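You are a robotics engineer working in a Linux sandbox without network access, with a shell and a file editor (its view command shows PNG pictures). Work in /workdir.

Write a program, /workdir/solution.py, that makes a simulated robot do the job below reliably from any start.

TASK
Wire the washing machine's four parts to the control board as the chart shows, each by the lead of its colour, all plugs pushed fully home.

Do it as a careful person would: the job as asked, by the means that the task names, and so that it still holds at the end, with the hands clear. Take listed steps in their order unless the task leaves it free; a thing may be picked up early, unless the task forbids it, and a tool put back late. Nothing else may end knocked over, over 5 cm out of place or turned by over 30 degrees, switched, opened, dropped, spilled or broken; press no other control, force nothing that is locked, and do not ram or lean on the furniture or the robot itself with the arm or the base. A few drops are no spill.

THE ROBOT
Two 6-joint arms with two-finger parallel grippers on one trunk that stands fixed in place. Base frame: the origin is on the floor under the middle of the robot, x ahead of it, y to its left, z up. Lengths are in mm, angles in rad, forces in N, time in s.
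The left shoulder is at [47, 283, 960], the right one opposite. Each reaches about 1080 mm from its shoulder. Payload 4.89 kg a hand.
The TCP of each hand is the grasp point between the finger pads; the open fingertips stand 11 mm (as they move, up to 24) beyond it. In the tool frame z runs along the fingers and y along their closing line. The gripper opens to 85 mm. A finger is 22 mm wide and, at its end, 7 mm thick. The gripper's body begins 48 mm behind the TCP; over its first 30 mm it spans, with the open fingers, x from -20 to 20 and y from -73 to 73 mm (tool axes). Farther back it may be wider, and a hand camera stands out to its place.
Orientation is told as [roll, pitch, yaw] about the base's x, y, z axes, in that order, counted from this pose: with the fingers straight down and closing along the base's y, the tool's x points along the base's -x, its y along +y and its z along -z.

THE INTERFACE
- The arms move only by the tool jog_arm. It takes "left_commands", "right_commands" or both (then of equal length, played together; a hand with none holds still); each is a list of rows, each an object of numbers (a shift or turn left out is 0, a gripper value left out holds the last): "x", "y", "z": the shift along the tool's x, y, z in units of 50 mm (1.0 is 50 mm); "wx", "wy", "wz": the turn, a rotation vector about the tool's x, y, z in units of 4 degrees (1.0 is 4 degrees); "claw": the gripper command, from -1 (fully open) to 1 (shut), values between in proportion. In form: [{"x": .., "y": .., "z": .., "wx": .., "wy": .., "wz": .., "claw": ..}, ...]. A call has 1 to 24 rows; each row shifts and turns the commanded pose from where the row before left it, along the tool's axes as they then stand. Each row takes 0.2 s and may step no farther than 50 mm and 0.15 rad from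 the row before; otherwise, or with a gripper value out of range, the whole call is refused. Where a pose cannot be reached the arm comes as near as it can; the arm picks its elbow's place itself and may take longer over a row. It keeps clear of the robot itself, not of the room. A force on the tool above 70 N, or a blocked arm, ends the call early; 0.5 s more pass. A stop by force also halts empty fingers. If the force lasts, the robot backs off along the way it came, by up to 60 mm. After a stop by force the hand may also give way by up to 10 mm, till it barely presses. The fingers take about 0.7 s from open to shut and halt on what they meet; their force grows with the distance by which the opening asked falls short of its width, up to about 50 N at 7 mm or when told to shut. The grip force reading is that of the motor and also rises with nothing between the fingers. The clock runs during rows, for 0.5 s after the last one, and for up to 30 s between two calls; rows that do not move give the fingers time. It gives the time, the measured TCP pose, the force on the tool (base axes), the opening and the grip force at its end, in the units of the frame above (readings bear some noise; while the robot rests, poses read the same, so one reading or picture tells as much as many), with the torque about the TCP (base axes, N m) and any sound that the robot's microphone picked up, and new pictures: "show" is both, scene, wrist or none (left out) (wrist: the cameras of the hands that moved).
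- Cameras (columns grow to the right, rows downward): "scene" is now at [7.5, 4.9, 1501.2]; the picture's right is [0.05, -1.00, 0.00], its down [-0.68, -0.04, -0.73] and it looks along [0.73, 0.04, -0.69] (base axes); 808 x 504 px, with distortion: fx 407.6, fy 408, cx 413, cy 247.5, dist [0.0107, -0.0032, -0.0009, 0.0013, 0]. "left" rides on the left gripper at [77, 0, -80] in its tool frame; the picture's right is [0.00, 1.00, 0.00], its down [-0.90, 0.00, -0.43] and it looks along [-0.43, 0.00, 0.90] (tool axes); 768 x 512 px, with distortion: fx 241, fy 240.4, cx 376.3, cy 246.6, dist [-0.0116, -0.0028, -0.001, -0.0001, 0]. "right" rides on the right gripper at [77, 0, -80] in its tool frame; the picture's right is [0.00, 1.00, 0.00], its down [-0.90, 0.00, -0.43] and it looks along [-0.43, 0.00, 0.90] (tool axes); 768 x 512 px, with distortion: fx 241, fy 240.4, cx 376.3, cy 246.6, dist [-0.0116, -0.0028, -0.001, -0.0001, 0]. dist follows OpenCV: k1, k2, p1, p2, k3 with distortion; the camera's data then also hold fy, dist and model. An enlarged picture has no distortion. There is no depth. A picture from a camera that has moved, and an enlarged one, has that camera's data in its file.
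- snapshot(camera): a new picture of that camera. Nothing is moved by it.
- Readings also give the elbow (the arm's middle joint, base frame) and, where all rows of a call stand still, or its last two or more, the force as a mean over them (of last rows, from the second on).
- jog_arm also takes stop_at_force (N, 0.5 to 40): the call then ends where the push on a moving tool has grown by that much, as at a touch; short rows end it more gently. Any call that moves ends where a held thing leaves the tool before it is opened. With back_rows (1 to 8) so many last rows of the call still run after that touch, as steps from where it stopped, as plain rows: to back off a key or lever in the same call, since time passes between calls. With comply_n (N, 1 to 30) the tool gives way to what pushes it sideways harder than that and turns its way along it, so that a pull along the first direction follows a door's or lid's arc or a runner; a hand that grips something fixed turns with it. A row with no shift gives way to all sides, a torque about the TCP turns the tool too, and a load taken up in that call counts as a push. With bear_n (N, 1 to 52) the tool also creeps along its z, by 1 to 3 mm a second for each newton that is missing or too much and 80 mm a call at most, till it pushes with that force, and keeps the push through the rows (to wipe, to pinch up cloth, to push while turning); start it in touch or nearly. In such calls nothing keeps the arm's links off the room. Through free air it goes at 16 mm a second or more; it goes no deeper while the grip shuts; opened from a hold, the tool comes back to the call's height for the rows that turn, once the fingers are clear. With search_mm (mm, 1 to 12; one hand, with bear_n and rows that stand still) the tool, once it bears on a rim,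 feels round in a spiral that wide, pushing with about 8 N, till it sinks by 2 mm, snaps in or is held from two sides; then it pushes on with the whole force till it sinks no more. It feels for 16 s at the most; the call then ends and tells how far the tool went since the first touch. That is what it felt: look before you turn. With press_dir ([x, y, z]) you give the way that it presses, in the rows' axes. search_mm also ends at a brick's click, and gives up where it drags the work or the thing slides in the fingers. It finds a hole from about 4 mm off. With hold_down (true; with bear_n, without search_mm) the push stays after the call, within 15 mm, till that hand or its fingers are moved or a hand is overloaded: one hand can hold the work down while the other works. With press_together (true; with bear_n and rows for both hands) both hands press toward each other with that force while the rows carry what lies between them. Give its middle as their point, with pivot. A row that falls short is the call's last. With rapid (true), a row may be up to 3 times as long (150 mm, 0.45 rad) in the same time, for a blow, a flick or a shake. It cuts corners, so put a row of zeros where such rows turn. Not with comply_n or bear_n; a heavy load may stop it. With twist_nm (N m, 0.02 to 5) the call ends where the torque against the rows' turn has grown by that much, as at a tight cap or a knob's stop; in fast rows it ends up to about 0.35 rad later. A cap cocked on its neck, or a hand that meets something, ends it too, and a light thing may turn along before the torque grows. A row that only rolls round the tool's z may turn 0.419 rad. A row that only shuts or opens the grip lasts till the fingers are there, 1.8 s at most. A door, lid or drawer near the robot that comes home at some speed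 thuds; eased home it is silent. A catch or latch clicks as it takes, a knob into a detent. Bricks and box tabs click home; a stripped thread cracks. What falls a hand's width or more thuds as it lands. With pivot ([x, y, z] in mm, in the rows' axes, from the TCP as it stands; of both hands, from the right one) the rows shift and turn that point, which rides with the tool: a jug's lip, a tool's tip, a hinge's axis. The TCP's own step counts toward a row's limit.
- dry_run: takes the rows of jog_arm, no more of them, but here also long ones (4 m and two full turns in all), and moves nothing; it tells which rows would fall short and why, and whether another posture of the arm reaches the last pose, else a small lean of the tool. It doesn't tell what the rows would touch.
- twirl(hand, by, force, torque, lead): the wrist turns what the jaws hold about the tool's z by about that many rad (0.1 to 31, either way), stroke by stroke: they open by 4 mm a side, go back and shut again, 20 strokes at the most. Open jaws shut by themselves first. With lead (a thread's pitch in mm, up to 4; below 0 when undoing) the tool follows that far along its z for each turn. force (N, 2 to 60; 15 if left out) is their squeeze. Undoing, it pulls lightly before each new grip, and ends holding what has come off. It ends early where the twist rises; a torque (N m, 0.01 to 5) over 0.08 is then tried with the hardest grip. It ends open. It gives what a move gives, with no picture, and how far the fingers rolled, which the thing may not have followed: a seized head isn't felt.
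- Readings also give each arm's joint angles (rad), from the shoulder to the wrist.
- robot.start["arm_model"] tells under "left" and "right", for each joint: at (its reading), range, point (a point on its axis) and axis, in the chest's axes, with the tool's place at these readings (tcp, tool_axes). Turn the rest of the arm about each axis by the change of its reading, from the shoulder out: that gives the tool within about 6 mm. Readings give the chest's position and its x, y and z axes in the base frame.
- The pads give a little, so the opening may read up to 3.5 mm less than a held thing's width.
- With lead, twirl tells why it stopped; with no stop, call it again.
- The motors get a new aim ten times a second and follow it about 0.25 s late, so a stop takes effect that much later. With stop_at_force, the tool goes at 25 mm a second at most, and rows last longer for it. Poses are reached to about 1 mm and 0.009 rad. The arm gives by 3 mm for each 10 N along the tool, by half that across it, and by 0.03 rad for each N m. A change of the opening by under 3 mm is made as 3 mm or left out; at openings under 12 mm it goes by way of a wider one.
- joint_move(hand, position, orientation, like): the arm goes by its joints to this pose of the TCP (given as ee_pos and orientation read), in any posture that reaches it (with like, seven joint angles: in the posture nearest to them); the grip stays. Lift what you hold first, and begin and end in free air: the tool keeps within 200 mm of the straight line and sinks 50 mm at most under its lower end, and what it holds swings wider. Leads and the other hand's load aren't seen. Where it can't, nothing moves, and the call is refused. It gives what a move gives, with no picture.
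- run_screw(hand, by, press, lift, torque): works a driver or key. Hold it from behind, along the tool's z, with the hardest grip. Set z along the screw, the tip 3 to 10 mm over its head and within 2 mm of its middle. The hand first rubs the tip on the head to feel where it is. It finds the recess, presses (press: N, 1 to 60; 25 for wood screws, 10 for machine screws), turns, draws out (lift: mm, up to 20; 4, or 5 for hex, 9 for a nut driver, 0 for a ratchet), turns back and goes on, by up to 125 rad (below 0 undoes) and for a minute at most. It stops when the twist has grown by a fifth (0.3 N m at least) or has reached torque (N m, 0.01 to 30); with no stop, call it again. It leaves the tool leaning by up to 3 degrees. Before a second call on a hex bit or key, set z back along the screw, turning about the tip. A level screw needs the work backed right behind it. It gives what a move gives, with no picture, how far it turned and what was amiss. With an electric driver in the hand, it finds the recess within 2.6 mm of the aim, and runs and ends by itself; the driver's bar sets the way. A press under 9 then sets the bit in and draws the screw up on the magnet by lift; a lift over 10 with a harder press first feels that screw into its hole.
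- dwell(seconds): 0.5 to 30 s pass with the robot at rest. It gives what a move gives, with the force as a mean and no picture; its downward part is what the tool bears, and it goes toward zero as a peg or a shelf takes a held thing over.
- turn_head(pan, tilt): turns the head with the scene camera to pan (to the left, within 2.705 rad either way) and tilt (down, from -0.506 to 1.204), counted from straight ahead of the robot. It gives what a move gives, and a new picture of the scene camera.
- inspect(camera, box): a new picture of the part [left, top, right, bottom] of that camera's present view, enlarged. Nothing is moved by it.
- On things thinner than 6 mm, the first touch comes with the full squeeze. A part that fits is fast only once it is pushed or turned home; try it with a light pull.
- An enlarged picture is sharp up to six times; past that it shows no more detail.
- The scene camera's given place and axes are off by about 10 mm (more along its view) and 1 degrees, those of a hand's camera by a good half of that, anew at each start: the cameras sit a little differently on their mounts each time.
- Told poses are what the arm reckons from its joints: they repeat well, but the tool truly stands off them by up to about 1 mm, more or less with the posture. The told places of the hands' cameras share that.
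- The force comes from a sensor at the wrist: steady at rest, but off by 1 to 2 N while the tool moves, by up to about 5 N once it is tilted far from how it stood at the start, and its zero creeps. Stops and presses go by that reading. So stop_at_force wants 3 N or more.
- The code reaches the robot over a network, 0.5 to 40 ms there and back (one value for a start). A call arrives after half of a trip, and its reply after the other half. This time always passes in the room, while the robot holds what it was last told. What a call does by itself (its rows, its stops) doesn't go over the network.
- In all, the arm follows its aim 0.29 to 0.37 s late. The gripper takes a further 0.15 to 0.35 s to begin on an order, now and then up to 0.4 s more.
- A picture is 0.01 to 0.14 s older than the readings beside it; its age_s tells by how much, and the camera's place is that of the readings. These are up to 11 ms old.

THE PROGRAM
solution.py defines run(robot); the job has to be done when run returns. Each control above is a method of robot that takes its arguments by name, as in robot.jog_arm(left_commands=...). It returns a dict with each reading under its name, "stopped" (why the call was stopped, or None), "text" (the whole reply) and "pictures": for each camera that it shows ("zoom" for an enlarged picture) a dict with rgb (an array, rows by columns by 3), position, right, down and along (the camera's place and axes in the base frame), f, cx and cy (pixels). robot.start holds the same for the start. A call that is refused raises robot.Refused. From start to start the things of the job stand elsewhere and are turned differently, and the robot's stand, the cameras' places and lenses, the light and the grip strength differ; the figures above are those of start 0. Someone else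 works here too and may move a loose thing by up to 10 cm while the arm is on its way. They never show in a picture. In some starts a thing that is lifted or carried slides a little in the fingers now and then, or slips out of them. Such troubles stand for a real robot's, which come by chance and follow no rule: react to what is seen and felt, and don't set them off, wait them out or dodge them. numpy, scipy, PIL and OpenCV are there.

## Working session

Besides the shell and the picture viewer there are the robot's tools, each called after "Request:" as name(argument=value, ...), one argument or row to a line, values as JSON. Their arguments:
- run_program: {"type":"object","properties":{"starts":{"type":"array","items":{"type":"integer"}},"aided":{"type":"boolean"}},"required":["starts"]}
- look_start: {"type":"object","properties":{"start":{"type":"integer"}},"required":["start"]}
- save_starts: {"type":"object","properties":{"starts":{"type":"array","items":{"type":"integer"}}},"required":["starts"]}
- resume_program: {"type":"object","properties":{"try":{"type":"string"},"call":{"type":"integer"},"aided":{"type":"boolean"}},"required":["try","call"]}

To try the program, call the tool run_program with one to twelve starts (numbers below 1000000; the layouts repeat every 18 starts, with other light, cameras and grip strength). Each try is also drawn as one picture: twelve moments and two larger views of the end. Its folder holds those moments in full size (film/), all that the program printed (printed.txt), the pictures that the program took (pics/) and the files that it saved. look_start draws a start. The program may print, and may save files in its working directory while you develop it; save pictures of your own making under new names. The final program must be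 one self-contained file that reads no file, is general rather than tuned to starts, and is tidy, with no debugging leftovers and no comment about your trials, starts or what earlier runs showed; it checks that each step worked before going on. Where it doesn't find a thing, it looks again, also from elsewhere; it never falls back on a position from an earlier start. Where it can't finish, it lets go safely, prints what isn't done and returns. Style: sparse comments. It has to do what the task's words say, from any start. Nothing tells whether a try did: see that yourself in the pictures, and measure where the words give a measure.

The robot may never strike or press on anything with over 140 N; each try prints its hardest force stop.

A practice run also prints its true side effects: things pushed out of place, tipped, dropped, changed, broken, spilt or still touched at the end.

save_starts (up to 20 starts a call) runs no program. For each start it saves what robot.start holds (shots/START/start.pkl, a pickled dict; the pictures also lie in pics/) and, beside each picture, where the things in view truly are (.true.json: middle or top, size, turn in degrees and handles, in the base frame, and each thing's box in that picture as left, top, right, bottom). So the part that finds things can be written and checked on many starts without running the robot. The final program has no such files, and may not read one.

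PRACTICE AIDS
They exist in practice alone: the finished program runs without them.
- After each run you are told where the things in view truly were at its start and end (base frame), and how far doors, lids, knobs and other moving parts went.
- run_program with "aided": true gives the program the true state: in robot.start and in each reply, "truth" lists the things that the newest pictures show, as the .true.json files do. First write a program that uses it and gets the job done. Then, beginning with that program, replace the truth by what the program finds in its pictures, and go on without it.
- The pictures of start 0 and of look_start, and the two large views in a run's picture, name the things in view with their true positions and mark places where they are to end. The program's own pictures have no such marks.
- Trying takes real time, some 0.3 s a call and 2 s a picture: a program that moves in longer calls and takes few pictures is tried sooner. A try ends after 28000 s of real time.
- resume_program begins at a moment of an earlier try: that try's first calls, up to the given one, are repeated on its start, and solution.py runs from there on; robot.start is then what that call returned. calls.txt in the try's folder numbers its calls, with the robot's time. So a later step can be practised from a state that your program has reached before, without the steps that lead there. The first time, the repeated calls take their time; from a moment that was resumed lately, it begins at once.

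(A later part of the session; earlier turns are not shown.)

```bash
cd /workdir; cat src/f_look.py src/g_job.py
```

```text
class Spotter(Planner):
    """Finds the plugs: on the table, in the fingers and in their sockets."""

    def __init__(self, robot):
        super().__init__(robot)
        self.fixtures, self.eyes = {}, []

    def rough_pose(self, view, point, colour):
        for k in self.wiring[colour]:
            seat = seat_pose(self.socket(k), 1).shifted(Z * 3)
            if norm(along_sight(view, point, Z, seat.p) - seat.p) < 16:
                return None if k in self.plugged else seat
        u, v, _ = self.panel.local(point)
        if u < self.table_edge - 15:
            slope = self.panel @ Pose([self.table_edge, 0, BODY[2] - SOCKET_OVER_TABLE], plug_axes(math.pi, -0.9, 0))
            return Pose(along_sight(view, point, slope.R[:, 2], slope.p), slope.R)
        if u > PANEL_FRONT + 10 and abs(v) < PANEL_END + 5:
            point = along_sight(view, point, Z, self.panel.p + Z * (BODY[2] - SOCKET_OVER_PANEL))
        guesses = [Pose(point, plug_axes(yaw * DEG, 0, 0)) for yaw in range(0, 360, 20)]
        plug = fit_plug([Silhouette(view, point, colour, 40.0, 0.4)], guesses, [30, 30, 1, 0.01, 0.01, 1])[0][0]
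        behind = grid(np.arange(-45, -24, 1.0), span(14, 1.0))
        return max((plug, Pose(plug.p, turned(Z * math.pi) @ plug.R)),
                   key=lambda pose: colour_mask(view.sample(pose.at(behind)), colour).sum())

    def from_head(self, side):
        return self.zoom("scene", [self.panel.at([u, side * v, -40]) for u in (-300, 100) for v in (-20, 620)], 20)

    def from_above(self, arm, shift):
        pose = self.panel @ Pose([shift - 100, arm.side * 220, 300], tool_axes(math.pi, 10 * DEG))
        self.fly(arm, self.within_reach(arm, pose))
        view = self.snapshot(arm.name)
        self.park(arm)
        return view

    def look_over_table(self, shift=None):
        """Rough poses of the loose plugs by colour, from the head or, with a shift, from the hands."""
        for arm in self.arms:
            self.park(arm)
        halves = [self.from_head(arm.side) if shift is None else self.from_above(arm, shift) for arm in self.arms[::-1]]
        flat = grid(np.arange(-400, 170, 1.0), span(680, 1.0)) + Z * (BODY[2] - SOCKET_OVER_TABLE)
        places, left = self.panel.at(flat), flat[..., 1] > 0
        image = np.where(left[..., None], halves[1].sample(places), halves[0].sample(places))
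        over_panel = (flat[..., 0] > PANEL_FRONT + 3) & (abs(flat[..., 1]) < PANEL_END + 25)
        among_sockets = (abs(flat[..., 0] - 50) < 60) & (abs(flat[..., 1]) < PANEL_END - 20)
        plugs, masks = {}, {}
        for colour in COLOURS:
            mask = cv2.morphologyEx(colour_mask(image, colour), cv2.MORPH_CLOSE, disc(1))
            masks[colour] = mask & ~over_panel
            if shift is None:
                if colour not in self.fixtures:
                    self.fixtures[colour] = cv2.dilate(mask & over_panel, disc(3)) & (abs(flat[..., 1]) < PANEL_END)
                mask &= 1 - self.fixtures[colour]
                strewn = flat[(cv2.morphologyEx(mask, cv2.MORPH_OPEN, disc(1)) & among_sockets) > 0]
                self.on_panel.pop(colour, None)
                if len(strewn) > 250:
                    self.on_panel[colour] = strewn[:, 1].mean()
            else:
                mask = masks[colour]
            stats, middles = cv2.connectedComponentsWithStats(cv2.erode(mask, disc(5), borderValue=0))[2:]
            found = [np.rint(middles[k]).astype(int) for k in np.argsort(-stats[:, cv2.CC_STAT_AREA])
                     if k > 0 and 15 < stats[k, cv2.CC_STAT_AREA] < 900]
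            poses = [self.rough_pose(halves[int(left[i, j])], places[i, j], colour) for j, i in found[:4]]
            plugs[colour] = [pose for pose in poses if pose is not None]
        self.eyes = [view.pose.p for view in halves]
        self.map_leads(flat, masks, plugs)
        return plugs

    def map_leads(self, flat, masks, plugs):
        self.leads = {colour: flat[::2, ::2][mask[::2, ::2] > 0][:, :2] for colour, mask in masks.items()}
        self.crossings = [Crossing(upper, lower, flat[pixel][:2]) for upper, lower, pixel in find_crossings(masks)
                          if self.free_sockets(upper) and self.free_sockets(lower)]
        for colour in COLOURS:
            others, nowhere = [c for c in COLOURS if c != colour], [[1e4, 1e4]]
            self.other_leads[colour] = cKDTree(np.vstack([self.leads[c] for c in others] + nowhere))
            self.other_plugs[colour] = cKDTree([self.place(plug @ Pose(X * x, np.eye(3)))
                                                for c in others for plug in plugs[c] for x in (0, 15)] + nowhere)

    def viewpoints(self, arm, point):
        for u, v, tilt in ((-45, 130, 0), (-45, -130, 0), (-140, 0, -20),
                           (40, 0, 15), (-120, 110, -15), (-120, -110, -15)):
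            axes = self.panel.R @ tool_axes(math.pi, tilt * DEG)
            eye = np.r_[(point + self.panel.R @ [u, arm.side * v, 0])[:2], 0]
            place = np.r_[(eye - axes @ self.brackets[arm.name].p)[:2], self.cruise]
            yield self.within_reach(arm, Pose(place, axes))

    def look_closely(self, near, colour):
        def plausible(place):
            off_sight = min(norm(np.cross(place - near, unit(near - eye))) for eye in self.eyes)
            return (off_sight < 25 and norm(place - near) < 120 and self.clearance(place[None], 0) > 0.5
                    and all(norm(place - self.holes[k] - Z * BODY[0]) > 15 for k in self.plugged))

        arm, views = max(self.arms, key=lambda a: a.side * near[1]), []
        self.use(arm)
        for pose in self.viewpoints(arm, near):
            if self.route(arm, pose) is not None:
                self.fly(arm, pose)
                views.append(self.zoom(arm.name, near, 55))
                if len(views) > 2:
                    plug, share = locate_plug(views[-3:], near, colour, self.table, plausible)
                    if plug is None or share > max(0.74 - 0.08 * len(views), 0.36):
                        return plug
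        return None

    def look_again(self, arm, plug):
        guesses = [plug.shifted([dx, dy, 0]) for dx in span(6, 1.2) for dy in span(6, 1.2)]
        edges = Edges(self.zoom(arm.name, plug.p, 38), plug.p)
        plug, share = fit_plug([edges], guesses, [5, 5, 0.1, 0.005, 0.005, 0.1])[0]
        return plug if share > 0.48 else None

    def measure_grip(self, arm, grip):
        """The held plug's pose in the tool's axes, or None; it may have slid or tipped since `grip` was taken."""
        held = arm.pose @ grip
        view, closing = self.zoom(arm.name, held.p, 30), arm.pose.R[:, 1]
        across = unit(np.cross(closing, held.p - view.pose.p))
        pinched = (EDGE_PARTS == "body") & (abs(np.cross(FACE_A, FACE_B) @ grip.R[1]) < 0.5)
        pads = Pose(Z * 20, np.eye(3))
        guesses = [(arm.pose @ Pose(pads.p, turned(Y * tip * DEG)) @ pads.inverse() @ grip).shifted(across * slide)
                   for slide in span(10, 1) for tip in span(28, 4)]
        fits = fit_plug([Edges(view, held.p)], guesses, [10, 1, 0.6, 0.005, 0.2, 0.05],
                        np.column_stack([across, closing, np.cross(across, closing)]), 1.0 - pinched)
        plug, share = max(fits, key=lambda fit: fit[1] - 0.2 * abs(angle_about(closing, held.R[:, 0], fit[0].R[:, 0])))
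        return arm.pose.inverse() @ plug if share > 0.45 else None

    def gap_under(self, view, target):
        seat, axes = seat_pose(self.socket(target), 1), self.panel.R
        guesses = [seat.shifted(axes @ [0, aside, gap]) for gap in np.arange(-1, 12, 0.5) for aside in (-1, 0, 1)]
        slack, trust = [0.1, 2, 10, 0.05, 0.01, 0.02], 1.0 * (EDGE_PARTS != "nose")
        plug, share = fit_plug([Edges(view, seat.p)], guesses, slack, axes, trust)[0]
        return plug.p[2] - seat.p[2] if share > 0.3 else None

    def look_at_seat(self, target):
        """How far the socket's plug stands proud and the slit under it, seen from the front; None if it isn't there."""
        middle = self.holes[target] + Z * BODY[0]
        face = middle + (grid(span(7, 1), span(5, 1))[..., ::-1] - X * BODY[1]) @ self.panel.R.T
        arm = max(self.arms, key=lambda a: a.side * middle[1])
        self.use(arm)
        for aside in (0, 45, -45):
            pose = Pose(middle + self.panel.R @ [-85, aside, 35], self.panel.R @ tool_axes(math.pi, -35 * DEG))
            if self.route(arm, pose) is not None:
                self.fly(arm, pose)
                view = self.zoom(arm.name, middle, 30)
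                gap = self.gap_under(view, target)
                if gap is not None and colour_mask(view.sample(face + Z * gap), self.plugged[target]).mean() > 0.4:
                    return gap, slit_under(view, self.socket(target), gap)
        return None


class Handler(Spotter):
    """Picks the plugs up, carries them to their sockets and pushes them home."""

    def __init__(self, robot):
        super().__init__(robot)
        self.misses, self.doubtful = [], set()
        self.faults = (Trouble, robot.Refused, ArithmeticError, LookupError, ValueError, cv2.error)

    def note(self, socket, colour):
        self.plugged[socket] = colour
        self.plugged = {k: c for k, c in self.plugged.items() if c is not None}
        self.prospects.clear()
        if len(self.plugged) == len(SOCKET_ROW):
            self.doubtful.update(self.plugged)

    def close_on(self, grasp, pose, colour):
        """Takes the open hand the last bit of the way and shuts it; returns the plug's pose in the tool's axes."""
        arm = grasp.arm
        arm.follow(line(arm.aim, pose.shifted(grasp.away * 20), 8.0))
        arm.follow(line(arm.aim, pose, 3.0), stop_at_force=7)
        if norm(arm.pose.p - pose.p) > 3 or abs(arm.shut() - grasp.width) > 1.4:
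            width = arm.opening
            self.let_go(arm, grasp.opening, grasp.away * 45)
            raise Trouble(f"no clean grip on the {colour} plug (opening {width:.0f} mm)")
        arm.heard_snap = False
        grip = arm.pose.inverse() @ pose @ grasp.grip
        return Pose(grip.p * [1, 0, 1], grasp.grip.R)

    def approach(self, grasp):
        self.use(grasp.arm)
        grasp.arm.open_to(grasp.opening)
        self.fly(grasp.arm, grasp.pose.shifted(grasp.away * 70), grasp.pose.shifted(grasp.away * 32))

    def pick(self, grasp, plug, colour):
        self.approach(grasp)
        seen = self.look_again(grasp.arm, plug)
        if seen is None:
            self.misses.append(plug.p)
            raise Trouble(f"the {colour} plug isn't where it was")
        return self.close_on(grasp, seen @ plug.inverse() @ grasp.pose, colour)

    def let_go(self, arm, opening, away):
        arm.open_to(opening)
        arm.travel(line(arm.aim, arm.aim.shifted(away), 10.0))

    def carry(self, arm, poses):
        went = arm.travel(poses, stop_at_force=18)
        if not arm.holds_plug:
            raise Trouble("the plug has slipped out of the fingers")
        if not went:
            raise Trouble(f"the {arm.name} arm was stopped: {arm.reply['stopped']}")

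    def lay_down(self, arm, pose, way):
        self.carry(arm, way + line(way[-1], pose.shifted(Z * 16), 12.0))
        arm.follow(line(arm.aim, pose, 3.0), stop_at_force=6)
        self.let_go(arm, arm.opening + 12, Z * 50)

    def put_back(self, arm, grip, colour, tail):
        held = arm.aim @ grip
        nearby = [(0, self.lying((-120, self.place(held)[1]), yaw * DEG)) for yaw in range(0, 360, 30)]
        for _, rest in self.resting_places(colour, held, tail) + nearby:
            landing = self.set_down(colour, arm, arm.aim, grip, rest, self.carry_way)
            if landing:
                return self.lay_down(arm, *landing)

    def enter(self, arm, grip, socket):
        def nose():
            return socket.local((arm.pose @ grip).at(NOSE_TIP * X))

        homes = [seat_pose(socket, way) @ grip.inverse() for way in (1, -1)]
        home = max(homes, key=lambda pose: np.trace(pose.R.T @ arm.aim.R))
        if self.spare_reach(arm, home, hand_spheres(30), -1.5) < 1:
            return False
        gate, over = self.at_gate(home), home.shifted(Z * (NOSE_LENGTH + 4))
        arm.follow(line(arm.aim, over.shifted(socket.R[:, 0] * (GATE + 20)), 8.0))
        if arm.follow(line(arm.aim, over, 5.0), stop_at_force=12):
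            arm.follow(line(arm.aim, home.shifted(Z * (NOSE_LENGTH - 11)), 1.5), stop_at_force=12)
            if nose()[2] > -4.4 and arm.holds_plug:
                arm.press_down(20, 3, search_mm=5)
            if nose()[2] < -4.4 and norm(nose()[:2]) < 7 and arm.holds_plug:
                return True
        up = arm.aim.shifted(Z * max(gate.p[2] - arm.aim.p[2], 0))
        self.carry(arm, line(arm.aim, up, 5.0) + line(up, gate, 10.0))
        return False

    def way_out(self, arm, step, front, sinking):
        corners, spheres = [arm.aim, arm.aim.shifted(step)], hand_spheres(arm.opening)
        while self.place(corners[-1])[0] > front:
            lower = corners[-1].shifted(self.panel.R @ [-3, 0, -10])
            sinks = (sinking and self.spare_reach(arm, lower, spheres, 8) > 2
                     and self.spare_reach(arm, lower.shifted(-Z * 20), spheres, 0.1) > 2)
            corners.append(lower if sinks else corners[-1].shifted(self.panel.R[:, 0] * -10))
        poses = through(corners + [corners[-1].shifted(Z * max(self.table + 170 - corners[-1].p[2], 0))], 15.0)
        return poses if self.passable(arm, [arm.aim] + poses, spheres, -3) else None

    def withdraw(self, arm):
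        """Takes the empty hand out from among the leads, which may arch over it or lie before it."""
        up, back = Z * max(self.table + 200 - arm.aim.p[2], 20), arm.aim.R[:, 2] * -70
        under, over = (Z * 0, -135, True), (up, -135, False)
        ways = [under, over] if self.place(arm.aim)[0] > PANEL_FRONT else [over, under]
        ways += [(Z * 24, -175, True), (back, -175, False), (Z * 0, -210, False)]
        for force, way in itertools.product((6, 11, 18), ways):
            poses = self.way_out(arm, *way)
            if poses and arm.feel_along(poses, force):
                return
            self.doubtful.update(self.plugged if poses and force > 6 else ())

    def leave_plug(self, arm, socket):
        start, outward = arm.aim, unit(-arm.aim.R[:, 2] * [1, 1, 0])
        lower, upper = fingertip_corners(start) - socket.p
        clear = start.shifted(outward * (BODY[2] + 3 - upper @ outward) + Z * max(20 - lower[2], 0))
        arm.open_to(27)
        arm.travel(through([start] + [clear.shifted(self.panel.R[:, 0] * u) for u in (-2, -30)], 5.0), stop_at_force=8)
        self.withdraw(arm)

    def press_on_back(self, arm, socket):
        """Pushes with the fingertips on the plug's back, astride its sleeve, so that nothing can slide."""
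        above = arm.aim.shifted(socket.p + Z * (2 * BODY[0] + NOSE_LENGTH) - fingertip_corners(arm.aim)[0])
        arm.open_to(24)
        if arm.travel(line(arm.aim, above, 4.0), stop_at_force=12):
            arm.open_to(8)
            arm.press_down(36, 8)
            if not arm.heard_snap:
                arm.press_down(52)
            arm.press_down(2, 3)

    def push_home(self, arm, target):
        for force in (30, 38):
            arm.press_down(force)
            if arm.heard_snap or arm.reply["stopped"]:
                break
        arm.press_down(2, 3)
        if not arm.heard_snap:
            self.press_on_back(arm, self.socket(target))
        if not arm.heard_snap:
            self.doubtful.add(target)
        self.leave_plug(arm, self.socket(target))

    def plug_in(self, move, grip, colour, tail):
        arm = move.grasp.arm
        self.carry(arm, move.way)
        for _ in range(2):
            measured = self.measure_grip(arm, grip)
            if measured is not None and self.enter(arm, measured, self.socket(move.goal)):
                self.note(move.goal, colour)
                return self.push_home(arm, move.goal)
        self.put_back(arm, grip, colour, tail)
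        raise Trouble(f"the {colour} plug hasn't found its socket")

    def press_again(self, socket, gap):
        self.setbacks[socket] += 1
        self.doubtful.update(self.plugged)
        for grasp in self.front_grasps(socket, gap)[:1]:
            self.approach(grasp)
            self.close_on(grasp, grasp.pose, self.plugged[socket])
            self.push_home(grasp.arm, socket)

    def unplug(self, colour):
        """Frees a lead whose loose plug can't be got at: pulls its other plug out and hoists the lead by that."""
        socket = self.anchor(colour)
        self.doubtful.add(socket)
        places = ranked(self.laid_out_places(colour, seat_pose(self.socket(socket), 1)))
        for (_, rest), grasp in itertools.product(places, self.front_grasps(socket, 0)):
            arm, out = grasp.arm, grasp.pose.shifted(Z * 52)
            landing = self.set_down(colour, arm, out, grasp.grip, rest, self.hoist_way)
            if landing:
                self.approach(grasp)
                self.close_on(grasp, grasp.pose, colour)
                if not arm.travel(line(arm.aim, out, 3.0)) or not arm.holds_plug:
                    raise Trouble(f"the {colour} plug doesn't come out")
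                self.note(socket, None)
                return self.lay_down(arm, *landing)
        raise Trouble(f"the {colour} lead can't be freed")

    def stand_clear(self):
        for arm in self.arms:
            try:
                if arm.opening < 22:
                    if arm.holds_plug:
                        low = arm.aim.shifted(Z * (self.table + 30 - arm.aim.p[2]))
                        arm.travel(line(arm.aim, low, 10.0), stop_at_force=6)
                    arm.open_to(30)
                if self.plugged and (arm.caught or arm.aim.p[2] < self.table + 150):
                    self.withdraw(arm)
                    self.setbacks["lost"] += arm.caught
                self.park(arm)
            except self.faults as fault:
                print(fault)


class Wirer(Handler):
    """Decides what to do next till every plug is seen to be home."""

    def __init__(self, robot):
        super().__init__(robot)
        self.in_hand = None

    def prepare(self):
        self.setbacks["unprepared"] += 1
        for arm in self.arms:
            self.park(arm)
        self.find_panel()
        labels = self.survey()
        self.align_scene_camera()
        self.find_table_edge()
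        self.wiring = self.read_wiring(labels)

    def missed(self, spot):
        return sum(norm(spot.p - place) < 25 for place in self.misses)

    def ends(self, colour, spots):
        """Each loose plug of the lead that is worth a try, with its other loose plug or with None."""
        def tail(spot):
            unseen = spot @ Pose(-X * LEAD_LENGTH, turned(Z * math.pi))
            return next((s for s in spots if s is not spot), unseen) if self.anchor(colour) is None else None

        return [(colour, spot, tail(spot)) for spot in spots if self.missed(spot) < 2]

    def standing_in(self, plug, colour):
        upright = plug.R[2, 0] < -0.85
        return next((k for k in self.free_sockets(colour) if upright and norm(plug.p - self.holes[k]) < 25), None)

    def choose_move(self, colour, plug, tail):
        """The best move for this end, and whether it only takes the lead off another."""
        move = self.best_move(colour, plug, tail)
        if tail is None or colour in self.on_panel or (colour == self.in_hand and not self.covered(colour)):
            return move, False
        swing = self.uncrossing_move(colour, plug)
        return cheapest(move, swing), swing.cost < move.cost

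    def urgency(self, colour, spot, tail):
        doubt = 5 * self.missed(spot) + self.setbacks[colour] / 2
        if self.standing_in(spot, colour) is not None:
            return doubt - 1
        return doubt + min(self.choose_move(colour, spot, tail)[0].cost, 40)

    def next_end(self):
        """The end to go for. A lead that has fallen on the panel comes first, and one that is begun is finished."""
        left = [colour for colour in COLOURS if self.free_sockets(colour)]
        for shift in (None, 0, 110, -80):
            spots = self.look_over_table(shift)
            patient = [c for c in left if self.setbacks[c] < 6]
            strewn = [c for c in patient if c in self.on_panel and self.anchor(c) is None and self.ends(c, spots[c])]
            begun = [c for c in patient if (self.anchor(c) is not None or c == self.in_hand) and not self.covered(c)]
            ends = [end for colour in strewn or begun or left for end in self.ends(colour, spots[colour])]
            if ends:
                return ends[0] if len(ends) == 1 else min(ends, key=lambda end: self.urgency(*end))
            stuck = [c for c in begun or left if self.anchor(c) is not None]
            if stuck and shift is not None:
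                return stuck[0], None, None
        self.in_hand = None
        self.misses.clear()
        self.setbacks["lost"] += 1
        raise Trouble("no loose plug is in sight")

    def attempt(self, colour, spot, tail):
        socket = self.standing_in(spot, colour)
        if socket is not None:
            self.misses.append(spot.p)
            self.doubtful.add(socket)
            return self.note(socket, colour)
        plug = self.look_closely(spot.p, colour)
        if plug is None:
            self.misses.append(spot.p)
            raise Trouble(f"the {colour} plug can't be made out")
        move, uncrossing = self.choose_move(colour, plug, tail)
        if move.grasp is None:
            self.misses += [spot.p] * 2
            raise Trouble(f"the {colour} plug can't be reached")
        self.setbacks[colour, move.grasp.kind] += 0.6
        grip = self.pick(move.grasp, plug, colour)
        self.in_hand = None if uncrossing or (tail is not None and colour in self.on_panel) else colour
        if isinstance(move.goal, Pose):
            self.setbacks[colour, "uncrossed" if uncrossing else "shifted"] += 1
            self.lay_down(move.grasp.arm, move.goal, move.way)
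        else:
            self.plug_in(move, grip, colour, tail)
        self.setbacks[colour, move.grasp.kind] -= 0.6

    def check_plugs(self):
        looks = {k: self.look_at_seat(k) for k in sorted(self.doubtful) if k in self.plugged}
        seen = {k: look for k, look in looks.items() if look is not None}
        usual = np.median([min(gap, 0.8) for gap, _ in seen.values()] + [0.4])
        proud = {k: gap for k, (gap, slit) in seen.items()
                 if gap > usual + 1.5 or (self.setbacks[k] < 2 and (gap > usual + 0.75 or slit > 0.62))}
        self.doubtful = set(proud)
        for k in sorted(set(looks) - set(seen)):
            print(f"the {self.plugged[k]} plug isn't in its socket")
            self.note(k, None)
        for k, gap in proud.items():
            self.press_again(k, gap)

    def advance(self):
        if not self.wiring:
            self.prepare()
        elif self.doubtful:
            self.check_plugs()
        else:
            colour, spot, tail = self.next_end()
            self.setbacks[colour] += 1
            if spot is None:
                self.unplug(colour)
                self.misses.clear()
            else:
                self.attempt(colour, spot, tail)
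                self.setbacks[colour] -= 1

    def undone(self):
        return [c for c in COLOURS if not self.wiring or self.free_sockets(c) or self.doubtful & set(self.wiring[c])]

    def wire(self):
        for _ in range(50):
            if not self.undone() or self.setbacks["lost"] > 2 or (not self.wiring and self.setbacks["unprepared"] > 4):
                break
            try:
                self.advance()
            except self.faults as fault:
                print(fault)
                self.stand_clear()
        self.stand_clear()
        print(f"not wired: {', '.join(self.undone())}" if self.undone() else "all four leads are wired")


def run(robot):
    Wirer(robot).wire()
```

```bash
cd /workdir; cat src/b_vision.py
```

```text
class View:
    """A picture with its camera. `mount` corrects the told camera pose, `balance` the colour cast."""

    def __init__(self, picture, mount=np.zeros(6), balance=np.ones(3)):
        self.rgb, self.balance = picture["rgb"], balance
        u, _, vt = np.linalg.svd(np.array([picture["right"], picture["down"], picture["along"]], float).T)
        self.told = Pose(picture["position"], u @ vt)
        self.focal = np.array([picture["f"], picture.get("fy", picture["f"])])
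        self.centre = np.array([picture["cx"], picture["cy"]])
        self.dist = np.array(picture.get("dist", np.zeros(5)), float)
        self.size = np.array(self.rgb.shape[1::-1])
        self.remount(mount)

    def remount(self, mount):
        self.pose = self.told @ Pose(mount[:3], turned(mount[3:]))
        return self

    def _distort(self, n):
        k1, k2, p1, p2, k3 = self.dist
        x, y = n[..., 0], n[..., 1]
        r = np.minimum(x * x + y * y, 5.0)
        gain = 1 + r * (k1 + r * (k2 + r * k3))
        return np.stack([x * gain + 2 * p1 * x * y + p2 * (r + 2 * x * x),
                         y * gain + p1 * (r + 2 * y * y) + 2 * p2 * x * y], -1)

    def project(self, points):
        c = self.pose.local(points)
        n = np.clip(c[..., :2] / np.maximum(c[..., 2:], 1e-3), -5, 5)
        return self._distort(n) * self.focal + self.centre

    def sees(self, points):
        pixel = self.project(points)
        return ((pixel >= 0) & (pixel <= self.size - 1)).all(-1)

    def ray(self, pixel):
        seen = (np.asarray(pixel, float) - self.centre) / self.focal
        n = seen.copy()
        for _ in range(6):
            n += seen - self._distort(n)
        return unit(self.pose.R @ np.append(n, 1.0))

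    def colours(self):
        return (self.rgb * self.balance).astype(np.float32)

    def sample(self, points):
        pixel = self.project(points).astype(np.float32)
        return cv2.remap(self.colours(), pixel[..., 0], pixel[..., 1], cv2.INTER_LINEAR)


def colour_mask(image, colour):
    low, high, saturation = COLOURS[colour]
    hue, sat, value = cv2.split(cv2.cvtColor(image, cv2.COLOR_RGB2HSV))
    return (((hue - low) % 360 < high - low) & (sat > saturation) & (sat * value > 7)).astype(np.uint8)


def disc(radius):
    size = 2 * max(1, round(radius)) + 1
    return cv2.getStructuringElement(cv2.MORPH_ELLIPSE, (size, size))


def hole_match(view, frame, half_u, half_v, step, blur):
    u, v = span(10, step), span(12, step)
    hole = np.outer(np.clip((6.5 - abs(u)) / step + 0.5, 0, 1), np.clip((4.7 - abs(v)) / step + 0.5, 0, 1))
    template = cv2.GaussianBlur((1 - hole).astype(np.float32), (0, 0), blur / step)
    image = view.sample(frame.at(grid(span(half_u + 10, step), span(half_v + 12, step)))).mean(-1)
    return cv2.matchTemplate(image, template, cv2.TM_CCOEFF_NORMED)


def find_hole(view, frame, reach):
    step = 0.25
    if not view.sees(frame.p):
        return None
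    match = hole_match(view, frame, reach, reach, step, 0.6)
    i, j = np.unravel_index(match.argmax(), match.shape)
    if match[i, j] < 0.88 or not (0 < i < len(match) - 1 and 0 < j < len(match) - 1):
        return None
    peak = [k + (m[0] - m[2]) / (2 * (m[0] + m[2] - 2 * m[1]))
            for k, m in ((i, match[i - 1:i + 2, j]), (j, match[i, j - 1:j + 2]))]
    return view.project(frame.at([peak[0] * step - reach, peak[1] * step - reach, 0]))


def find_socket_row(view, frame, half_u, half_v, yaw_range, scale_range, blur):
    """The panel's frame from the pattern of its holes; their spacing gives the height."""
    match = np.maximum(hole_match(view, frame, half_u, half_v, 1.0, blur), 0) ** 4
    match = cv2.resize(cv2.dilate(match, np.ones((3, 5), np.uint8)), None, fx=0.5, fy=0.5, interpolation=cv2.INTER_AREA)
    pad, (rows, cols) = 180, match.shape
    padded = np.pad(match, pad)
    best = (0,)
    for yaw, scale in itertools.product(span(yaw_range, 0.6 * DEG), 1 + span(scale_range, 0.01)):
        shifts = pad + np.rint(np.outer(SOCKET_ROW * scale / 2, level(yaw + math.pi / 2)[:2])).astype(int)
        total = sum(padded[i:i + rows, j:j + cols] for i, j in shifts)
        i, j = np.unravel_index(total.argmax(), total.shape)
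        if total[i, j] > best[0]:
            best = (total[i, j], yaw, scale, frame.at([2 * i + 0.5 - half_u, 2 * j + 0.5 - half_v, 0]))
    if best[0] < 3:
        return None
    _, yaw, scale, middle = best
    return Pose(view.pose.p + (middle - view.pose.p) / scale, turned(Z * yaw) @ frame.R)


def along_sight(view, point, normal, on_plane):
    sight = point - view.pose.p
    return view.pose.p + sight * ((on_plane - view.pose.p) @ normal) / (sight @ normal)


def ray_miss(view, pixel, point):
    ray, offset = view.ray(pixel), point - view.pose.p
    return (offset - ray * (offset @ ray)) @ view.pose.R[:, :2]


def mount_prior(mount):
    return np.r_[mount[:3] * 0.05, mount[3:] * 25]


def chart_text(brightness, region):
    outline = cv2.convexHull(cv2.findNonZero(region))[:, 0].astype(np.float32)
    corners = outline[[np.argmax(outline @ d) for d in ((-1, -1), (1, -1), (1, 1), (-1, 1))]]
    width, height = 160, 80
    warp = cv2.getPerspectiveTransform(corners, np.float32([[0, 0], [width, 0], [width, height], [0, height]]))
    field = cv2.warpPerspective(brightness, warp, (width, height))[5:-5, 4:-4]
    ink = cv2.findNonZero((field > (field.min() + field.max()) / 2).astype(np.uint8))
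    x, y, w, h = cv2.boundingRect(ink)
    return field[y:y + h, x:x + w]


def read_chart(view):
    """For each colour whose bar joins two black fields: the writing at the bar's left and right."""
    image = cv2.GaussianBlur(view.colours(), (0, 0), 0.7)
    brightness = image.max(-1)
    dark = (brightness < 0.33 * np.percentile(brightness, 95)).astype(np.uint8)
    fields = cv2.connectedComponents(dark)[1]
    rows = {}
    for colour in COLOURS:
        count, labels, stats, _ = cv2.connectedComponentsWithStats(colour_mask(image, colour) & (1 - dark))
        for k in sorted(range(1, count), key=lambda k: -stats[k, cv2.CC_STAT_AREA])[:6]:
            ys, xs = np.nonzero(labels == k)
            length = np.ptp(xs)
            if length < 40 or not 0.03 < len(xs) / length ** 2 < 0.15:
                continue
            bar = np.polyfit(xs, ys, 1)
            ends = []
            for end, way in ((xs.min(), -1), (xs.max(), 1)):
                x = np.rint(end + way * np.linspace(1, 0.08 * length, 8))
                hit = fields[np.clip(np.rint(np.polyval(bar, x)), 0, len(dark) - 1).astype(int),
                             np.clip(x, 0, dark.shape[1] - 1).astype(int)]
                region = (fields == np.bincount(hit[hit > 0], minlength=1).argmax()).astype(np.uint8)
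                if hit.any() and 0.04 < region.sum() / length ** 2 < 0.3:
                    ends.append(chart_text(brightness, region))
            if len(ends) == 2:
                rows[colour] = ends
                break
    return rows


def text_likeness(text, label):
    """How well writing from the chart fits a label, which is sampled at 3 pixels a mm."""
    best = -1.0
    for height, width in itertools.product(range(15, 40, 2), range(16, 112, 2)):
        if 0.5 < (width / height) / (text.shape[1] / text.shape[0]) < 1.7:
            template = cv2.resize(text, (width, height), interpolation=cv2.INTER_AREA)
            template = cv2.copyMakeBorder(template, 3, 3, 5, 5, cv2.BORDER_CONSTANT, value=float(text.min()))
            best = max(best, cv2.matchTemplate(-label, template, cv2.TM_CCOEFF_NORMED).max())
    return best


class Patch:
    """The part of a picture around a point, laid on a plane square to the line of sight."""

    def __init__(self, view, centre, half, step):
        self.eye, self.half, self.step = view.pose.p, half, step
        self.range = norm(centre - self.eye)
        z = unit(centre - self.eye)
        x = unit(np.cross(view.pose.R[:, 1], z))
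        self.plane = Pose(centre, np.column_stack([x, np.cross(z, x), z]))
        self.image = view.sample(self.plane.at(grid(span(half, step), span(half, step))))

    def pixels(self, points):
        c = (points - self.eye) @ self.plane.R
        return (c[..., :2] * self.range / c[..., 2:] + self.half) / self.step

    def nearest(self, pixels):
        return np.moveaxis(np.clip(np.rint(pixels), 0, len(self.image) - 1).astype(int), -1, 0)


class Silhouette(Patch):
    """The outline of one colour: rough, but it draws a fit in from far off."""

    scales, tolerance, sees_nose = (4, 3, 2, 2, 1.5, 1.5, 1, 1, 1, 1, 1), 1.2, False

    def __init__(self, view, centre, colour, half=45.0, step=0.3):
        super().__init__(view, centre, half, step)
        mask = colour_mask(cv2.GaussianBlur(self.image, (0, 0), 0.8), colour)
        for operation in (cv2.MORPH_CLOSE, cv2.MORPH_OPEN):
            mask = cv2.morphologyEx(mask, operation, disc(0.6 / step))
        outside, inside = (np.minimum(cv2.distanceTransform(m, cv2.DIST_L2, 5), 500) for m in (1 - mask, mask))
        self.distance = cv2.GaussianBlur(np.where(mask, 0.5 - inside, outside - 0.5) * step, (0, 0), 1.0)
        self.slope = np.dstack(np.gradient(self.distance, step)) @ self.plane.R[:, :2].T

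    def thick_spots(self):
        count, _, _, middles = cv2.connectedComponentsWithStats((self.distance < -4.8).astype(np.uint8))
        spots = sorted((m[::-1] * self.step - self.half for m in middles[1:count]), key=np.linalg.norm)
        return [unit(self.plane.at([u, v, 0]) - self.eye) for u, v in spots]

    def misses(self, points, normals):
        i, j = self.nearest(self.pixels(points))
        return self.distance[i, j], self.slope[i, j], abs(self.distance[i, j]), 1.0


class Edges(Patch):
    """Straight edges of any colour, sorted by their direction: exact, but only from near by."""

    scales, tolerance, sees_nose = (1.5, 1.5, 1, 1, 0.7, 0.7, 0.5, 0.5, 0.35, 0.35, 0.25, 0.25, 0.25), 0.35, True
    DIRECTIONS = 12

    def __init__(self, view, centre, half=36.0):
        super().__init__(view, centre, half, max(0.14, norm(centre - view.pose.p) / view.focal[0]))
        shades = np.log(self.image + 15)
        places = np.indices(shades.shape[:2]).transpose(1, 2, 0).astype(np.float32)
        taps = grid(span(10, 1), span(10, 1))
        self.closest = []
        for k in range(self.DIRECTIONS):
            normal = level(k * math.pi / self.DIRECTIONS)
            across, along = taps @ normal, taps @ np.cross(Z, normal)
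            kernel = across * np.exp(-(across / 1.6) ** 2 - (along / 6) ** 2)
            contrast = norm(cv2.filter2D(shades, -1, 2 * kernel / abs(kernel).sum()), axis=-1)
            before, after = (cv2.remap(contrast, (places + way * normal[:2])[..., ::-1].astype(np.float32), None,
                                       cv2.INTER_LINEAR, borderMode=cv2.BORDER_REPLICATE) for way in (-1, 1))
            faint = 4 * np.median(contrast) + 0.01
            crest = (contrast > np.maximum(before, after)) & (contrast > faint)
            crest[0, 0] = True
            shift = (after - before) / np.maximum(4 * contrast - 2 * before - 2 * after, 1e-6)
            edges = np.dstack([places + shift[..., None] * normal[:2], contrast / (contrast + 0.08)])[crest]
            _, labels = cv2.distanceTransformWithLabels(np.uint8(~crest), cv2.DIST_L2, 5,
                                                        labelType=cv2.DIST_LABEL_PIXEL)
            self.closest.append(edges[labels - 1])
        self.closest = np.array(self.closest, np.float32)

    def misses(self, points, normals):
        pixels, flat = self.pixels(points), normals @ self.plane.R[:, :2]
        direction = np.rint(np.arctan2(flat[..., 1], flat[..., 0]) * self.DIRECTIONS / math.pi).astype(int)
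        edge = self.closest[(direction % self.DIRECTIONS, *self.nearest(pixels))]
        offset = (pixels - edge[..., :2]) * self.step
        return (offset * flat).sum(-1), normals, norm(offset, axis=-1), edge[..., 2]


def plug_edges():
    """Points along the plug's edges, the normals of the two faces at each, its radius and its part."""
    core, rows = BODY - EDGE_RADIUS, []
    for (i, j, k), a, b in itertools.product(((0, 1, 2), (1, 0, 2), (2, 0, 1)), (-1, 1), (-1, 1)):
        first, second = np.eye(3)[j] * a, np.eye(3)[k] * b
        rows += [(core * (np.eye(3)[i] * t + first + second), first, second, EDGE_RADIUS, "body")
                 for t in np.linspace(-0.85, 0.85, 6)]
    for s in (-1, 1):
        bevel = unit(np.array([NOSE[2] - NOSE_END[2], 0, s * (NOSE_END[0] - NOSE[0])]))
        rows += [([x, y, s * NOSE[2]], Y * np.sign(y), Z * s, 0, "nose")
                 for x in (14.5, 18, 21.5) for y in (-NOSE[1], NOSE[1])]
        rows += [([NOSE[0], y, s * NOSE[2]], Z * s, bevel, 0, "nose") for y in (-4, 0, 4)]
        rows += [([NOSE_END[0], y, s * NOSE_END[2]], bevel, X, 0, "nose") for y in (-3, 3)]
        rows += [([NOSE_END[0], s * NOSE_END[1], z], Y * s, X, 0, "nose") for z in (-1, 1)]
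        rows += [([x, 0, 0], Y, Z, s * radius, "sleeve") for x, radius in ((-15, 3.5), (-17, 3.18), (-19, 2.85))]
    return [np.array(column) for column in zip(*rows)]


EDGE_POINTS, FACE_A, FACE_B, EDGE_RADII, EDGE_PARTS = plug_edges()
PLUG_BOXES = ((0.6 - BODY, BODY - 0.6),
              ([0, 0.2 - NOSE[1], 0.2 - NOSE[2]], NOSE - 0.2),
              ([-30, -1.9, -1.9], [0, 1.9, 1.9]))


def visible_edges(patch, p, R):
    sight = np.einsum("nij,ni->nj", R, patch.eye - p)[:, None] - EDGE_POINTS + 1e-6
    sight /= norm(sight, axis=-1, keepdims=True)
    a, b = (sight * FACE_A).sum(-1), (sight * FACE_B).sum(-1)
    normals = (FACE_B * a[..., None] - FACE_A * b[..., None]) * np.sign(a)[..., None]
    normals /= norm(normals, axis=-1, keepdims=True)
    points = EDGE_POINTS + normals * EDGE_RADII[:, None]
    shown = np.where(EDGE_PARTS == "body", a * b < 0, (np.maximum(a, b) > 0) & patch.sees_nose)
    shown |= EDGE_PARTS == "sleeve"
    for low, high in PLUG_BOXES:
        near, far = (low - points) / sight, (high - points) / sight
        shown &= np.maximum(np.minimum(near, far).max(-1), 0) > np.maximum(near, far).min(-1)
    return points, normals, shown * np.minimum(np.hypot(a, b), 1)


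def fit_plug(patches, guesses, slack, axes=np.eye(3), trust=1.0):
    """Fits the plug's edges from each guess; returns the poses with the share of edge that fits, the best first.

    `slack` is how far a pose may stray from its guess, along and about `axes`. Each of several
    pictures may also be a little out of place.
    """
    p, R = np.array([g.p for g in guesses]), np.array([g.R for g in guesses])
    play = np.full(3 * len(patches), 0.4 if len(patches) > 1 else 0.01)
    basis = np.kron(np.eye(2 + len(patches)), axes)
    stiffness = basis @ np.diag((0.3 / np.r_[slack, play]) ** 2) @ basis.T
    damping = np.diag(np.r_[1, 1, 1, 100, 100, 100, 10 + 0 * play]) * 0.02
    strayed = np.zeros((len(p), len(basis)))
    for count, scale in enumerate(patches[0].scales):
        if count % 2 == 0:
            models = [visible_edges(patch, p, R) for patch in patches]
        normal = stiffness + damping * scale ** 2 + 0 * strayed[..., None]
        slope, share = strayed @ stiffness, 0
        for k, (patch, (points, normals, shown)) in enumerate(zip(patches, models)):
            columns = np.r_[0:6, 6 + 3 * k:9 + 3 * k]
            arms, shown = points @ R.transpose(0, 2, 1), shown * trust
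            error, gradient, distance, strength = patch.misses((p + strayed[:, columns[6:]])[:, None] + arms,
                                                               normals @ R.transpose(0, 2, 1))
            jacobian = np.concatenate([gradient, np.cross(arms, gradient), gradient], -1)
            weight = shown * strength / (1 + (distance / scale) ** 2) ** 2
            weighted = (jacobian * weight[..., None]).transpose(0, 2, 1)
            normal[:, columns[:, None], columns] += weighted @ jacobian
            slope[:, columns] += (weighted @ error[..., None])[..., 0]
            fitting = shown * strength * np.exp(-(distance / patch.tolerance) ** 2)
            share += fitting.sum(1) / np.maximum(shown.sum(1), 15)
        change = -np.linalg.solve(normal, slope[..., None])[..., 0]
        strayed += change
        p, R = p + change[:, :3], turned(change[:, 3:6]) @ R
    share = share / len(patches) - 0.015 * (strayed[:, 6:] ** 2).sum(1)
    return [(Pose(p[k], R[k]), share[k]) for k in np.argsort(-share)]


def plug_axes(yaw, pitch, roll):
    return Rotation.from_euler("xyz", [roll, -pitch, yaw]).as_matrix()


def closest_point(eyes, rays):
    across = [np.eye(3) - np.outer(r, r) for r in rays]
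    point = np.linalg.solve(sum(across) + 1e-9 * np.eye(3), sum(a @ e for a, e in zip(across, eyes)))
    return point, max(norm(a @ (point - e)) for a, e in zip(across, eyes))


def jittered(fits, by):
    steps = np.vstack([np.zeros(3), by * np.eye(3), -by * np.eye(3)])
    return [pose.shifted(pose.R @ step) for pose, _ in fits for step in steps]


def fit_loose_plug(views, middle, colour, table):
    outlines, edges = [Silhouette(view, middle, colour) for view in views], [Edges(view, middle) for view in views]
    yaws, flat, free = np.arange(0, 360, 20) * DEG, [30, 30, 0.5, 0.01, 0.01, 1], [30, 30, 30, 1, 1, 1]
    guesses = [Pose([*middle[:2], table + height], plug_axes(yaw, 0, roll))
               for yaw in yaws for roll, height in ((0, BODY[2]), (90 * DEG, BODY[1]))]
    rough = [pose.shifted(way) for pose, _ in fit_plug(outlines, guesses, flat)[:8] for way in (0, X, -X, Y, -Y)]
    lying = fit_plug(edges, rough, flat)[0]
    guesses = [Pose(middle, plug_axes(yaw, pitch * DEG, roll * DEG))
               for yaw in yaws for pitch in (-70, -35, 0, 35, 70) for roll in (0, 45, 90, 135)]
    propped = fit_plug(edges, jittered(fit_plug(outlines, guesses, free)[:30] + [lying], 1.0), free)[0]
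    return propped if propped[1] > lying[1] + 0.05 else lying


def locate_plug(views, near, colour, table, plausible):
    rough = [Silhouette(view, near, colour, 70.0, 0.4) for view in views]
    best, tried = (None, 0.0), []
    for pair in itertools.combinations(rough, 2):
        for rays in itertools.product(*(s.thick_spots()[:3] for s in pair)):
            middle, miss = closest_point([s.eye for s in pair], rays)
            if miss < 5 and best[1] < 0.5 and plausible(middle) and all(norm(middle - place) > 15 for place in tried):
                tried.append(middle)
                best = max(best, fit_loose_plug(views, middle, colour, table), key=lambda fit: fit[1])
    return best


def slit_under(view, socket, gap):
    """The height of the black slit at a plug's foot; one that is home shows only a hairline of shadow."""
    step = 0.05
    shades = view.sample(socket.at(grid(gap + np.arange(-2.5, 4, step), span(5, 0.25))[..., ::-1] - X * 8)).mean(1)
    white, colour = shades.min(1), np.ptp(shades, axis=1)
    return step * ((white < 0.2 * white.max()) & (colour < 0.3 * np.median(colour[-30:]))).sum()


def find_crossings(masks):
    """The upper colour, the lower colour and the pixel wherever one lead cuts another's outline in two."""
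    found, widened = [], {colour: cv2.dilate(mask, disc(2)) > 0 for colour, mask in masks.items()}
    for lower, mask in masks.items():
        count, labels, stats, _ = cv2.connectedComponentsWithStats(mask)
        pieces = [np.argwhere(labels == k) for k in range(1, count) if stats[k, cv2.CC_STAT_AREA] > 30]
        for a, b in itertools.combinations(pieces, 2):
            gaps, nearest = cKDTree(b).query(a)
            bridge = np.rint(np.linspace(a[gaps.argmin()], b[nearest[gaps.argmin()]], 20)).astype(int)
            for upper in sorted(set(masks) - {lower}):
                hidden = bridge[widened[upper][tuple(bridge.T)]]
                if gaps.min() < 65 and len(hidden) > 7:
                    found.append((upper, lower, tuple(hidden[len(hidden) // 2])))
    return found
```

```bash
cd /workdir; ls runs/047_start184 runs/047_start184/film; cat runs/047_start184/printed.txt | cut -c1-300; sed -n 1,175p runs/047_start184/calls.txt | cut -c1-110
```

```text
runs/047_start184:
calls.txt
film
film.png
pics
printed.txt
solution.py

runs/047_start184/film:
00_0s.png
01_43s.png
02_98s.png
03_154s.png
04_224s.png
05_336s.png
06_465s.png
07_649s.png
08_911s.png
09_1084s.png
10_1276s.png
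11_1468s.png
the plug has slipped out of the fingers
the red plug can't be reached
no loose plug is in sight
the plug has slipped out of the fingers
the green plug can't be reached
the green plug can't be made out
the green plug can't be made out
the red plug can't be reached
no loose plug is in sight
the red plug can't be reached
no loose plug is in sight
not wired: red
1 3.5 s jog_arm
2 6.7 s jog_arm
3 6.7 s inspect
4 11.8 s jog_arm
5 11.8 s snapshot
6 16.4 s jog_arm
7 16.4 s snapshot
8 20.0 s jog_arm
9 20.0 s snapshot
10 24.6 s jog_arm
11 24.6 s snapshot
12 29.0 s jog_arm
13 29.0 s snapshot
14 33.5 s jog_arm
15 33.5 s snapshot
16 34.1 s inspect
17 34.1 s inspect
18 38.6 s jog_arm
19 43.0 s jog_arm
20 43.0 s snapshot
21 49.7 s jog_arm
22 49.7 s snapshot
23 53.6 s jog_arm
24 53.6 s snapshot
25 58.8 s jog_arm
26 58.8 s snapshot
27 63.6 s jog_arm
28 63.6 s snapshot
29 68.6 s jog_arm
30 68.6 s snapshot
31 69.4 s inspect
32 69.5 s inspect
33 73.7 s jog_arm
34 73.7 s inspect
35 74.1 s inspect
36 74.2 s inspect
37 78.0 s inspect
38 78.0 s inspect
39 92.0 s jog_arm
40 92.0 s inspect
41 95.1 s jog_arm
42 95.1 s inspect
43 97.6 s jog_arm
44 97.6 s inspect
45 104.8 s jog_arm
46 106.4 s jog_arm
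47 111.9 s jog_arm
48 113.1 s jog_arm
49 113.1 s inspect
50 115.0 s jog_arm
51 117.0 s jog_arm
52 118.5 s jog_arm
53 133.9 s jog_arm
54 144.8 s jog_arm
55 146.7 s jog_arm
56 147.9 s jog_arm
57 149.9 s jog_arm
58 154.2 s jog_arm
59 154.2 s inspect
60 154.2 s inspect
61 160.5 s jog_arm
62 160.5 s inspect
63 163.7 s jog_arm
64 163.7 s inspect
65 166.2 s jog_arm
66 166.2 s inspect
67 169.9 s jog_arm
68 174.9 s jog_arm
69 174.9 s inspect
70 176.8 s jog_arm
71 178.9 s jog_arm
72 180.3 s jog_arm
73 190.2 s jog_arm
74 192.0 s jog_arm
75 193.3 s jog_arm
76 195.3 s jog_arm
77 200.3 s jog_arm
78 200.3 s inspect
79 200.4 s inspect
80 211.2 s jog_arm
81 211.2 s inspect
82 214.3 s jog_arm
83 214.3 s inspect
84 216.8 s jog_arm
85 216.8 s inspect
86 223.9 s jog_arm
87 224.8 s jog_arm
88 230.2 s jog_arm
89 230.2 s inspect
90 232.2 s jog_arm
91 234.2 s jog_arm
92 235.6 s jog_arm
93 246.1 s jog_arm
94 247.9 s jog_arm
95 248.9 s jog_arm
96 250.9 s jog_arm
97 255.6 s jog_arm
98 255.6 s inspect
99 255.6 s inspect
100 265.6 s jog_arm
101 265.6 s inspect
102 268.7 s jog_arm
103 268.7 s inspect
104 271.1 s jog_arm
105 271.1 s inspect
106 275.7 s jog_arm
107 281.1 s jog_arm
108 282.8 s jog_arm
109 282.8 s inspect
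110 284.6 s jog_arm
111 286.7 s jog_arm
112 288.1 s jog_arm
113 297.9 s jog_arm
114 299.9 s jog_arm
115 301.1 s jog_arm
116 303.1 s jog_arm
117 308.6 s jog_arm
118 308.6 s inspect
119 308.6 s inspect
120 317.5 s jog_arm
121 317.5 s inspect
122 320.6 s jog_arm
123 320.6 s inspect
124 323.1 s jog_arm
125 323.1 s inspect
126 326.7 s jog_arm
127 332.1 s jog_arm
128 334.2 s jog_arm
129 334.2 s inspect
130 336.1 s jog_arm
131 338.1 s jog_arm
132 339.4 s jog_arm
133 349.5 s jog_arm
134 351.4 s jog_arm
135 352.6 s jog_arm
136 354.6 s jog_arm
137 360.1 s jog_arm
138 361.3 s jog_arm
139 361.3 s inspect
140 361.3 s inspect
141 364.4 s jog_arm
142 364.4 s inspect
143 367.5 s jog_arm
144 367.5 s inspect
145 370.0 s jog_arm
146 370.0 s inspect
147 373.6 s jog_arm
148 376.5 s jog_arm
149 376.5 s inspect
150 378.4 s jog_arm
151 380.4 s jog_arm
152 381.7 s jog_arm
153 383.5 s jog_arm
154 384.7 s jog_arm
155 387.7 s jog_arm
156 387.7 s inspect
157 387.8 s inspect
158 390.9 s jog_arm
159 390.9 s inspect
160 393.9 s jog_arm
161 394.0 s inspect
162 396.4 s jog_arm
163 396.4 s inspect
164 402.0 s jog_arm
165 402.0 s inspect
166 402.0 s inspect
167 406.1 s jog_arm
168 406.1 s snapshot
169 409.7 s jog_arm
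170 413.6 s jog_arm
171 413.6 s snapshot
172 417.5 s jog_arm
173 421.9 s jog_arm
174 421.9 s snapshot
175 425.8 s jog_arm
```

```bash
cd /workdir; cat dev/picsof.py; cat dev/mont.py; python3 dev/picsof.py 047_start184 37 38 59 60 78 79 98 99 118 119 139 140 156 157; cat dev/mkres2.py; cat dev/ed.py; cat build.sh; ls dev
```

```text
import glob,sys
R=sys.argv[1]
calls=[l.split() for l in open(R+'/calls.txt')]
pc=[int(c[0]) for c in calls if c[3] in('inspect','snapshot')]
pics=sorted(f for f in glob.glob(R+'/pics/*.png') if '/000_' not in f)
m=dict(zip(pc,pics))
if len(sys.argv)>2: print(' '.join(m[int(k)] for k in sys.argv[2:]))
else: print(' '.join(f"{c[0]}:{float(c[1]):.0f}{c[3][0]}" for c in calls))
import sys,cv2,numpy as np
out,cols,w=sys.argv[1],int(sys.argv[2]),int(sys.argv[3])
ims=[]
for f in sys.argv[4:]:
    im=cv2.imread(f); h=int(w*2/3)
    s=min(w/im.shape[1],h/im.shape[0])
    im=cv2.resize(im,None,fx=s,fy=s,interpolation=cv2.INTER_AREA)
    c=np.zeros((h,w,3),np.uint8); c[:im.shape[0],:im.shape[1]]=im[:h,:w]
    cv2.putText(c,f.split('/')[-1][:-4],(3,14),0,0.5,(255,0,255),1)
    ims.append(c)
while len(ims)%cols: ims.append(np.zeros_like(ims[0]))
cv2.imwrite(out,np.vstack([np.hstack(ims[i:i+cols]) for i in range(0,len(ims),cols)]))
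# python3 dev/mkres2.py START X Y PLUGGED CALL [extra.py]: resume of a final-build run, with a nominal panel
import sys,pickle,base64,zlib,glob,numpy as np
n,x,y,plugged,call=int(sys.argv[1]),float(sys.argv[2]),float(sys.argv[3]),eval(sys.argv[4]),int(sys.argv[5])
st=pickle.load(open(f'/workdir/shots/{n}/start.pkl','rb'))
for k,p in st['pictures'].items(): p['rgb']=p['rgb'].shape
def plain(v): return v.tolist() if isinstance(v,np.ndarray) else {k:plain(x) for k,x in v.items()} if isinstance(v,dict) else v
W={'red': (3, 0), 'yellow': (2, 6), 'green': (5, 7), 'blue': (4, 1)}
S=dict(start=plain(st),plugged={k:c for c,ks in W.items() for k in ks if k in plugged},wiring=W,call=call)
blob=base64.b64encode(zlib.compress(repr(S).encode())).decode()
code=''.join(open(f).read() for f in sorted(glob.glob('/workdir/src/*.py')))+open('/workdir/dev/debug.py').read()+f'''
import base64,zlib
def _init3(self, robot):
    S=eval(zlib.decompress(base64.b64decode({blob!r})))
    for p in S['start']['pictures'].values(): p['rgb']=np.zeros(p['rgb'],np.uint8)
    spy=_Spy(robot); spy.start=S['start']; spy.n=S['call']; _init(self,spy); _W[0]=self
    for a in self.arms: a.reply=robot.start if 'left_ee_pos' in robot.start else robot.dwell(seconds=0.5); a.aim=a.pose
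    self.panel=Pose([{x},{y},786.3],np.eye(3)); self.holes=self.panel.at(np.outer(SOCKET_ROW,Y))
    self.table_edge,self.plugged,self.wiring=610-{x},S['plugged'],S['wiring']
Wirer.__init__=_init3
'''+''.join(open(f).read() for f in sys.argv[6:])
open('/workdir/solution.py','w').write(code)
def sub(path, old, new, count=1):
    path='/workdir/'+path; s=open(path).read(); assert s.count(old)>=1, (path, old[:60]); open(path,'w').write(s.replace(old,new,count))
def cut(path, start, end, new):
    path='/workdir/'+path; s=open(path).read(); i=s.index(start); j=len(s) if end is None else s.index(end,i+1); open(path,'w').write(s[:i]+new+s[j:])
A,B,C,D,P,F,G=['src/'+n+'.py' for n in ('a_geom','b_vision','c_arm','d_cell','e_plan','f_look','g_job')]
#!/bin/bash
cd /workdir; cat src/*.py > solution.py; [ "$1" = final ] || cat dev/debug.py >> solution.py; python3 -m py_compile solution.py; rm -rf __pycache__
all18.py
base.py
c1.py
c2.py
c3.py
cells
cross.py
debug.py
e1.py
e2.py
e3.py
e4.py
e5.py
ed.py
g1.py
g2.py
g3.py
g4.py
g5.py
g6.py
h1.py
h2.py
h3.py
h4.py
h5.py
h6.py
h7.py
h8.py
h9.py
k1.py
kin.py
last.sh
mkres2.py
mkresume.py
mont.py
off.py
ov.py
over.py
p1.py
p2.py
p3.py
p4.py
panels.pkl
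picsof.py
plan0.py
recs.py
s1.py
scenes.py
snags.py
steps.py
sum.py
t1.py
t2.py
t3.py
t4.py
t5.py
t6.py
t7.py
u1.py
u2.py
vis0.py
x1.py
x2.py
x3.pyTraceback (most recent call last):
  File "/workdir/dev/picsof.py", line 3, in <module>
    calls=[l.split() for l in open(R+'/calls.txt')]
                              ~~~~^^^^^^^^^^^^^^^^
FileNotFoundError: [Errno 2] No such file or directory: '047_start184/calls.txt'
```

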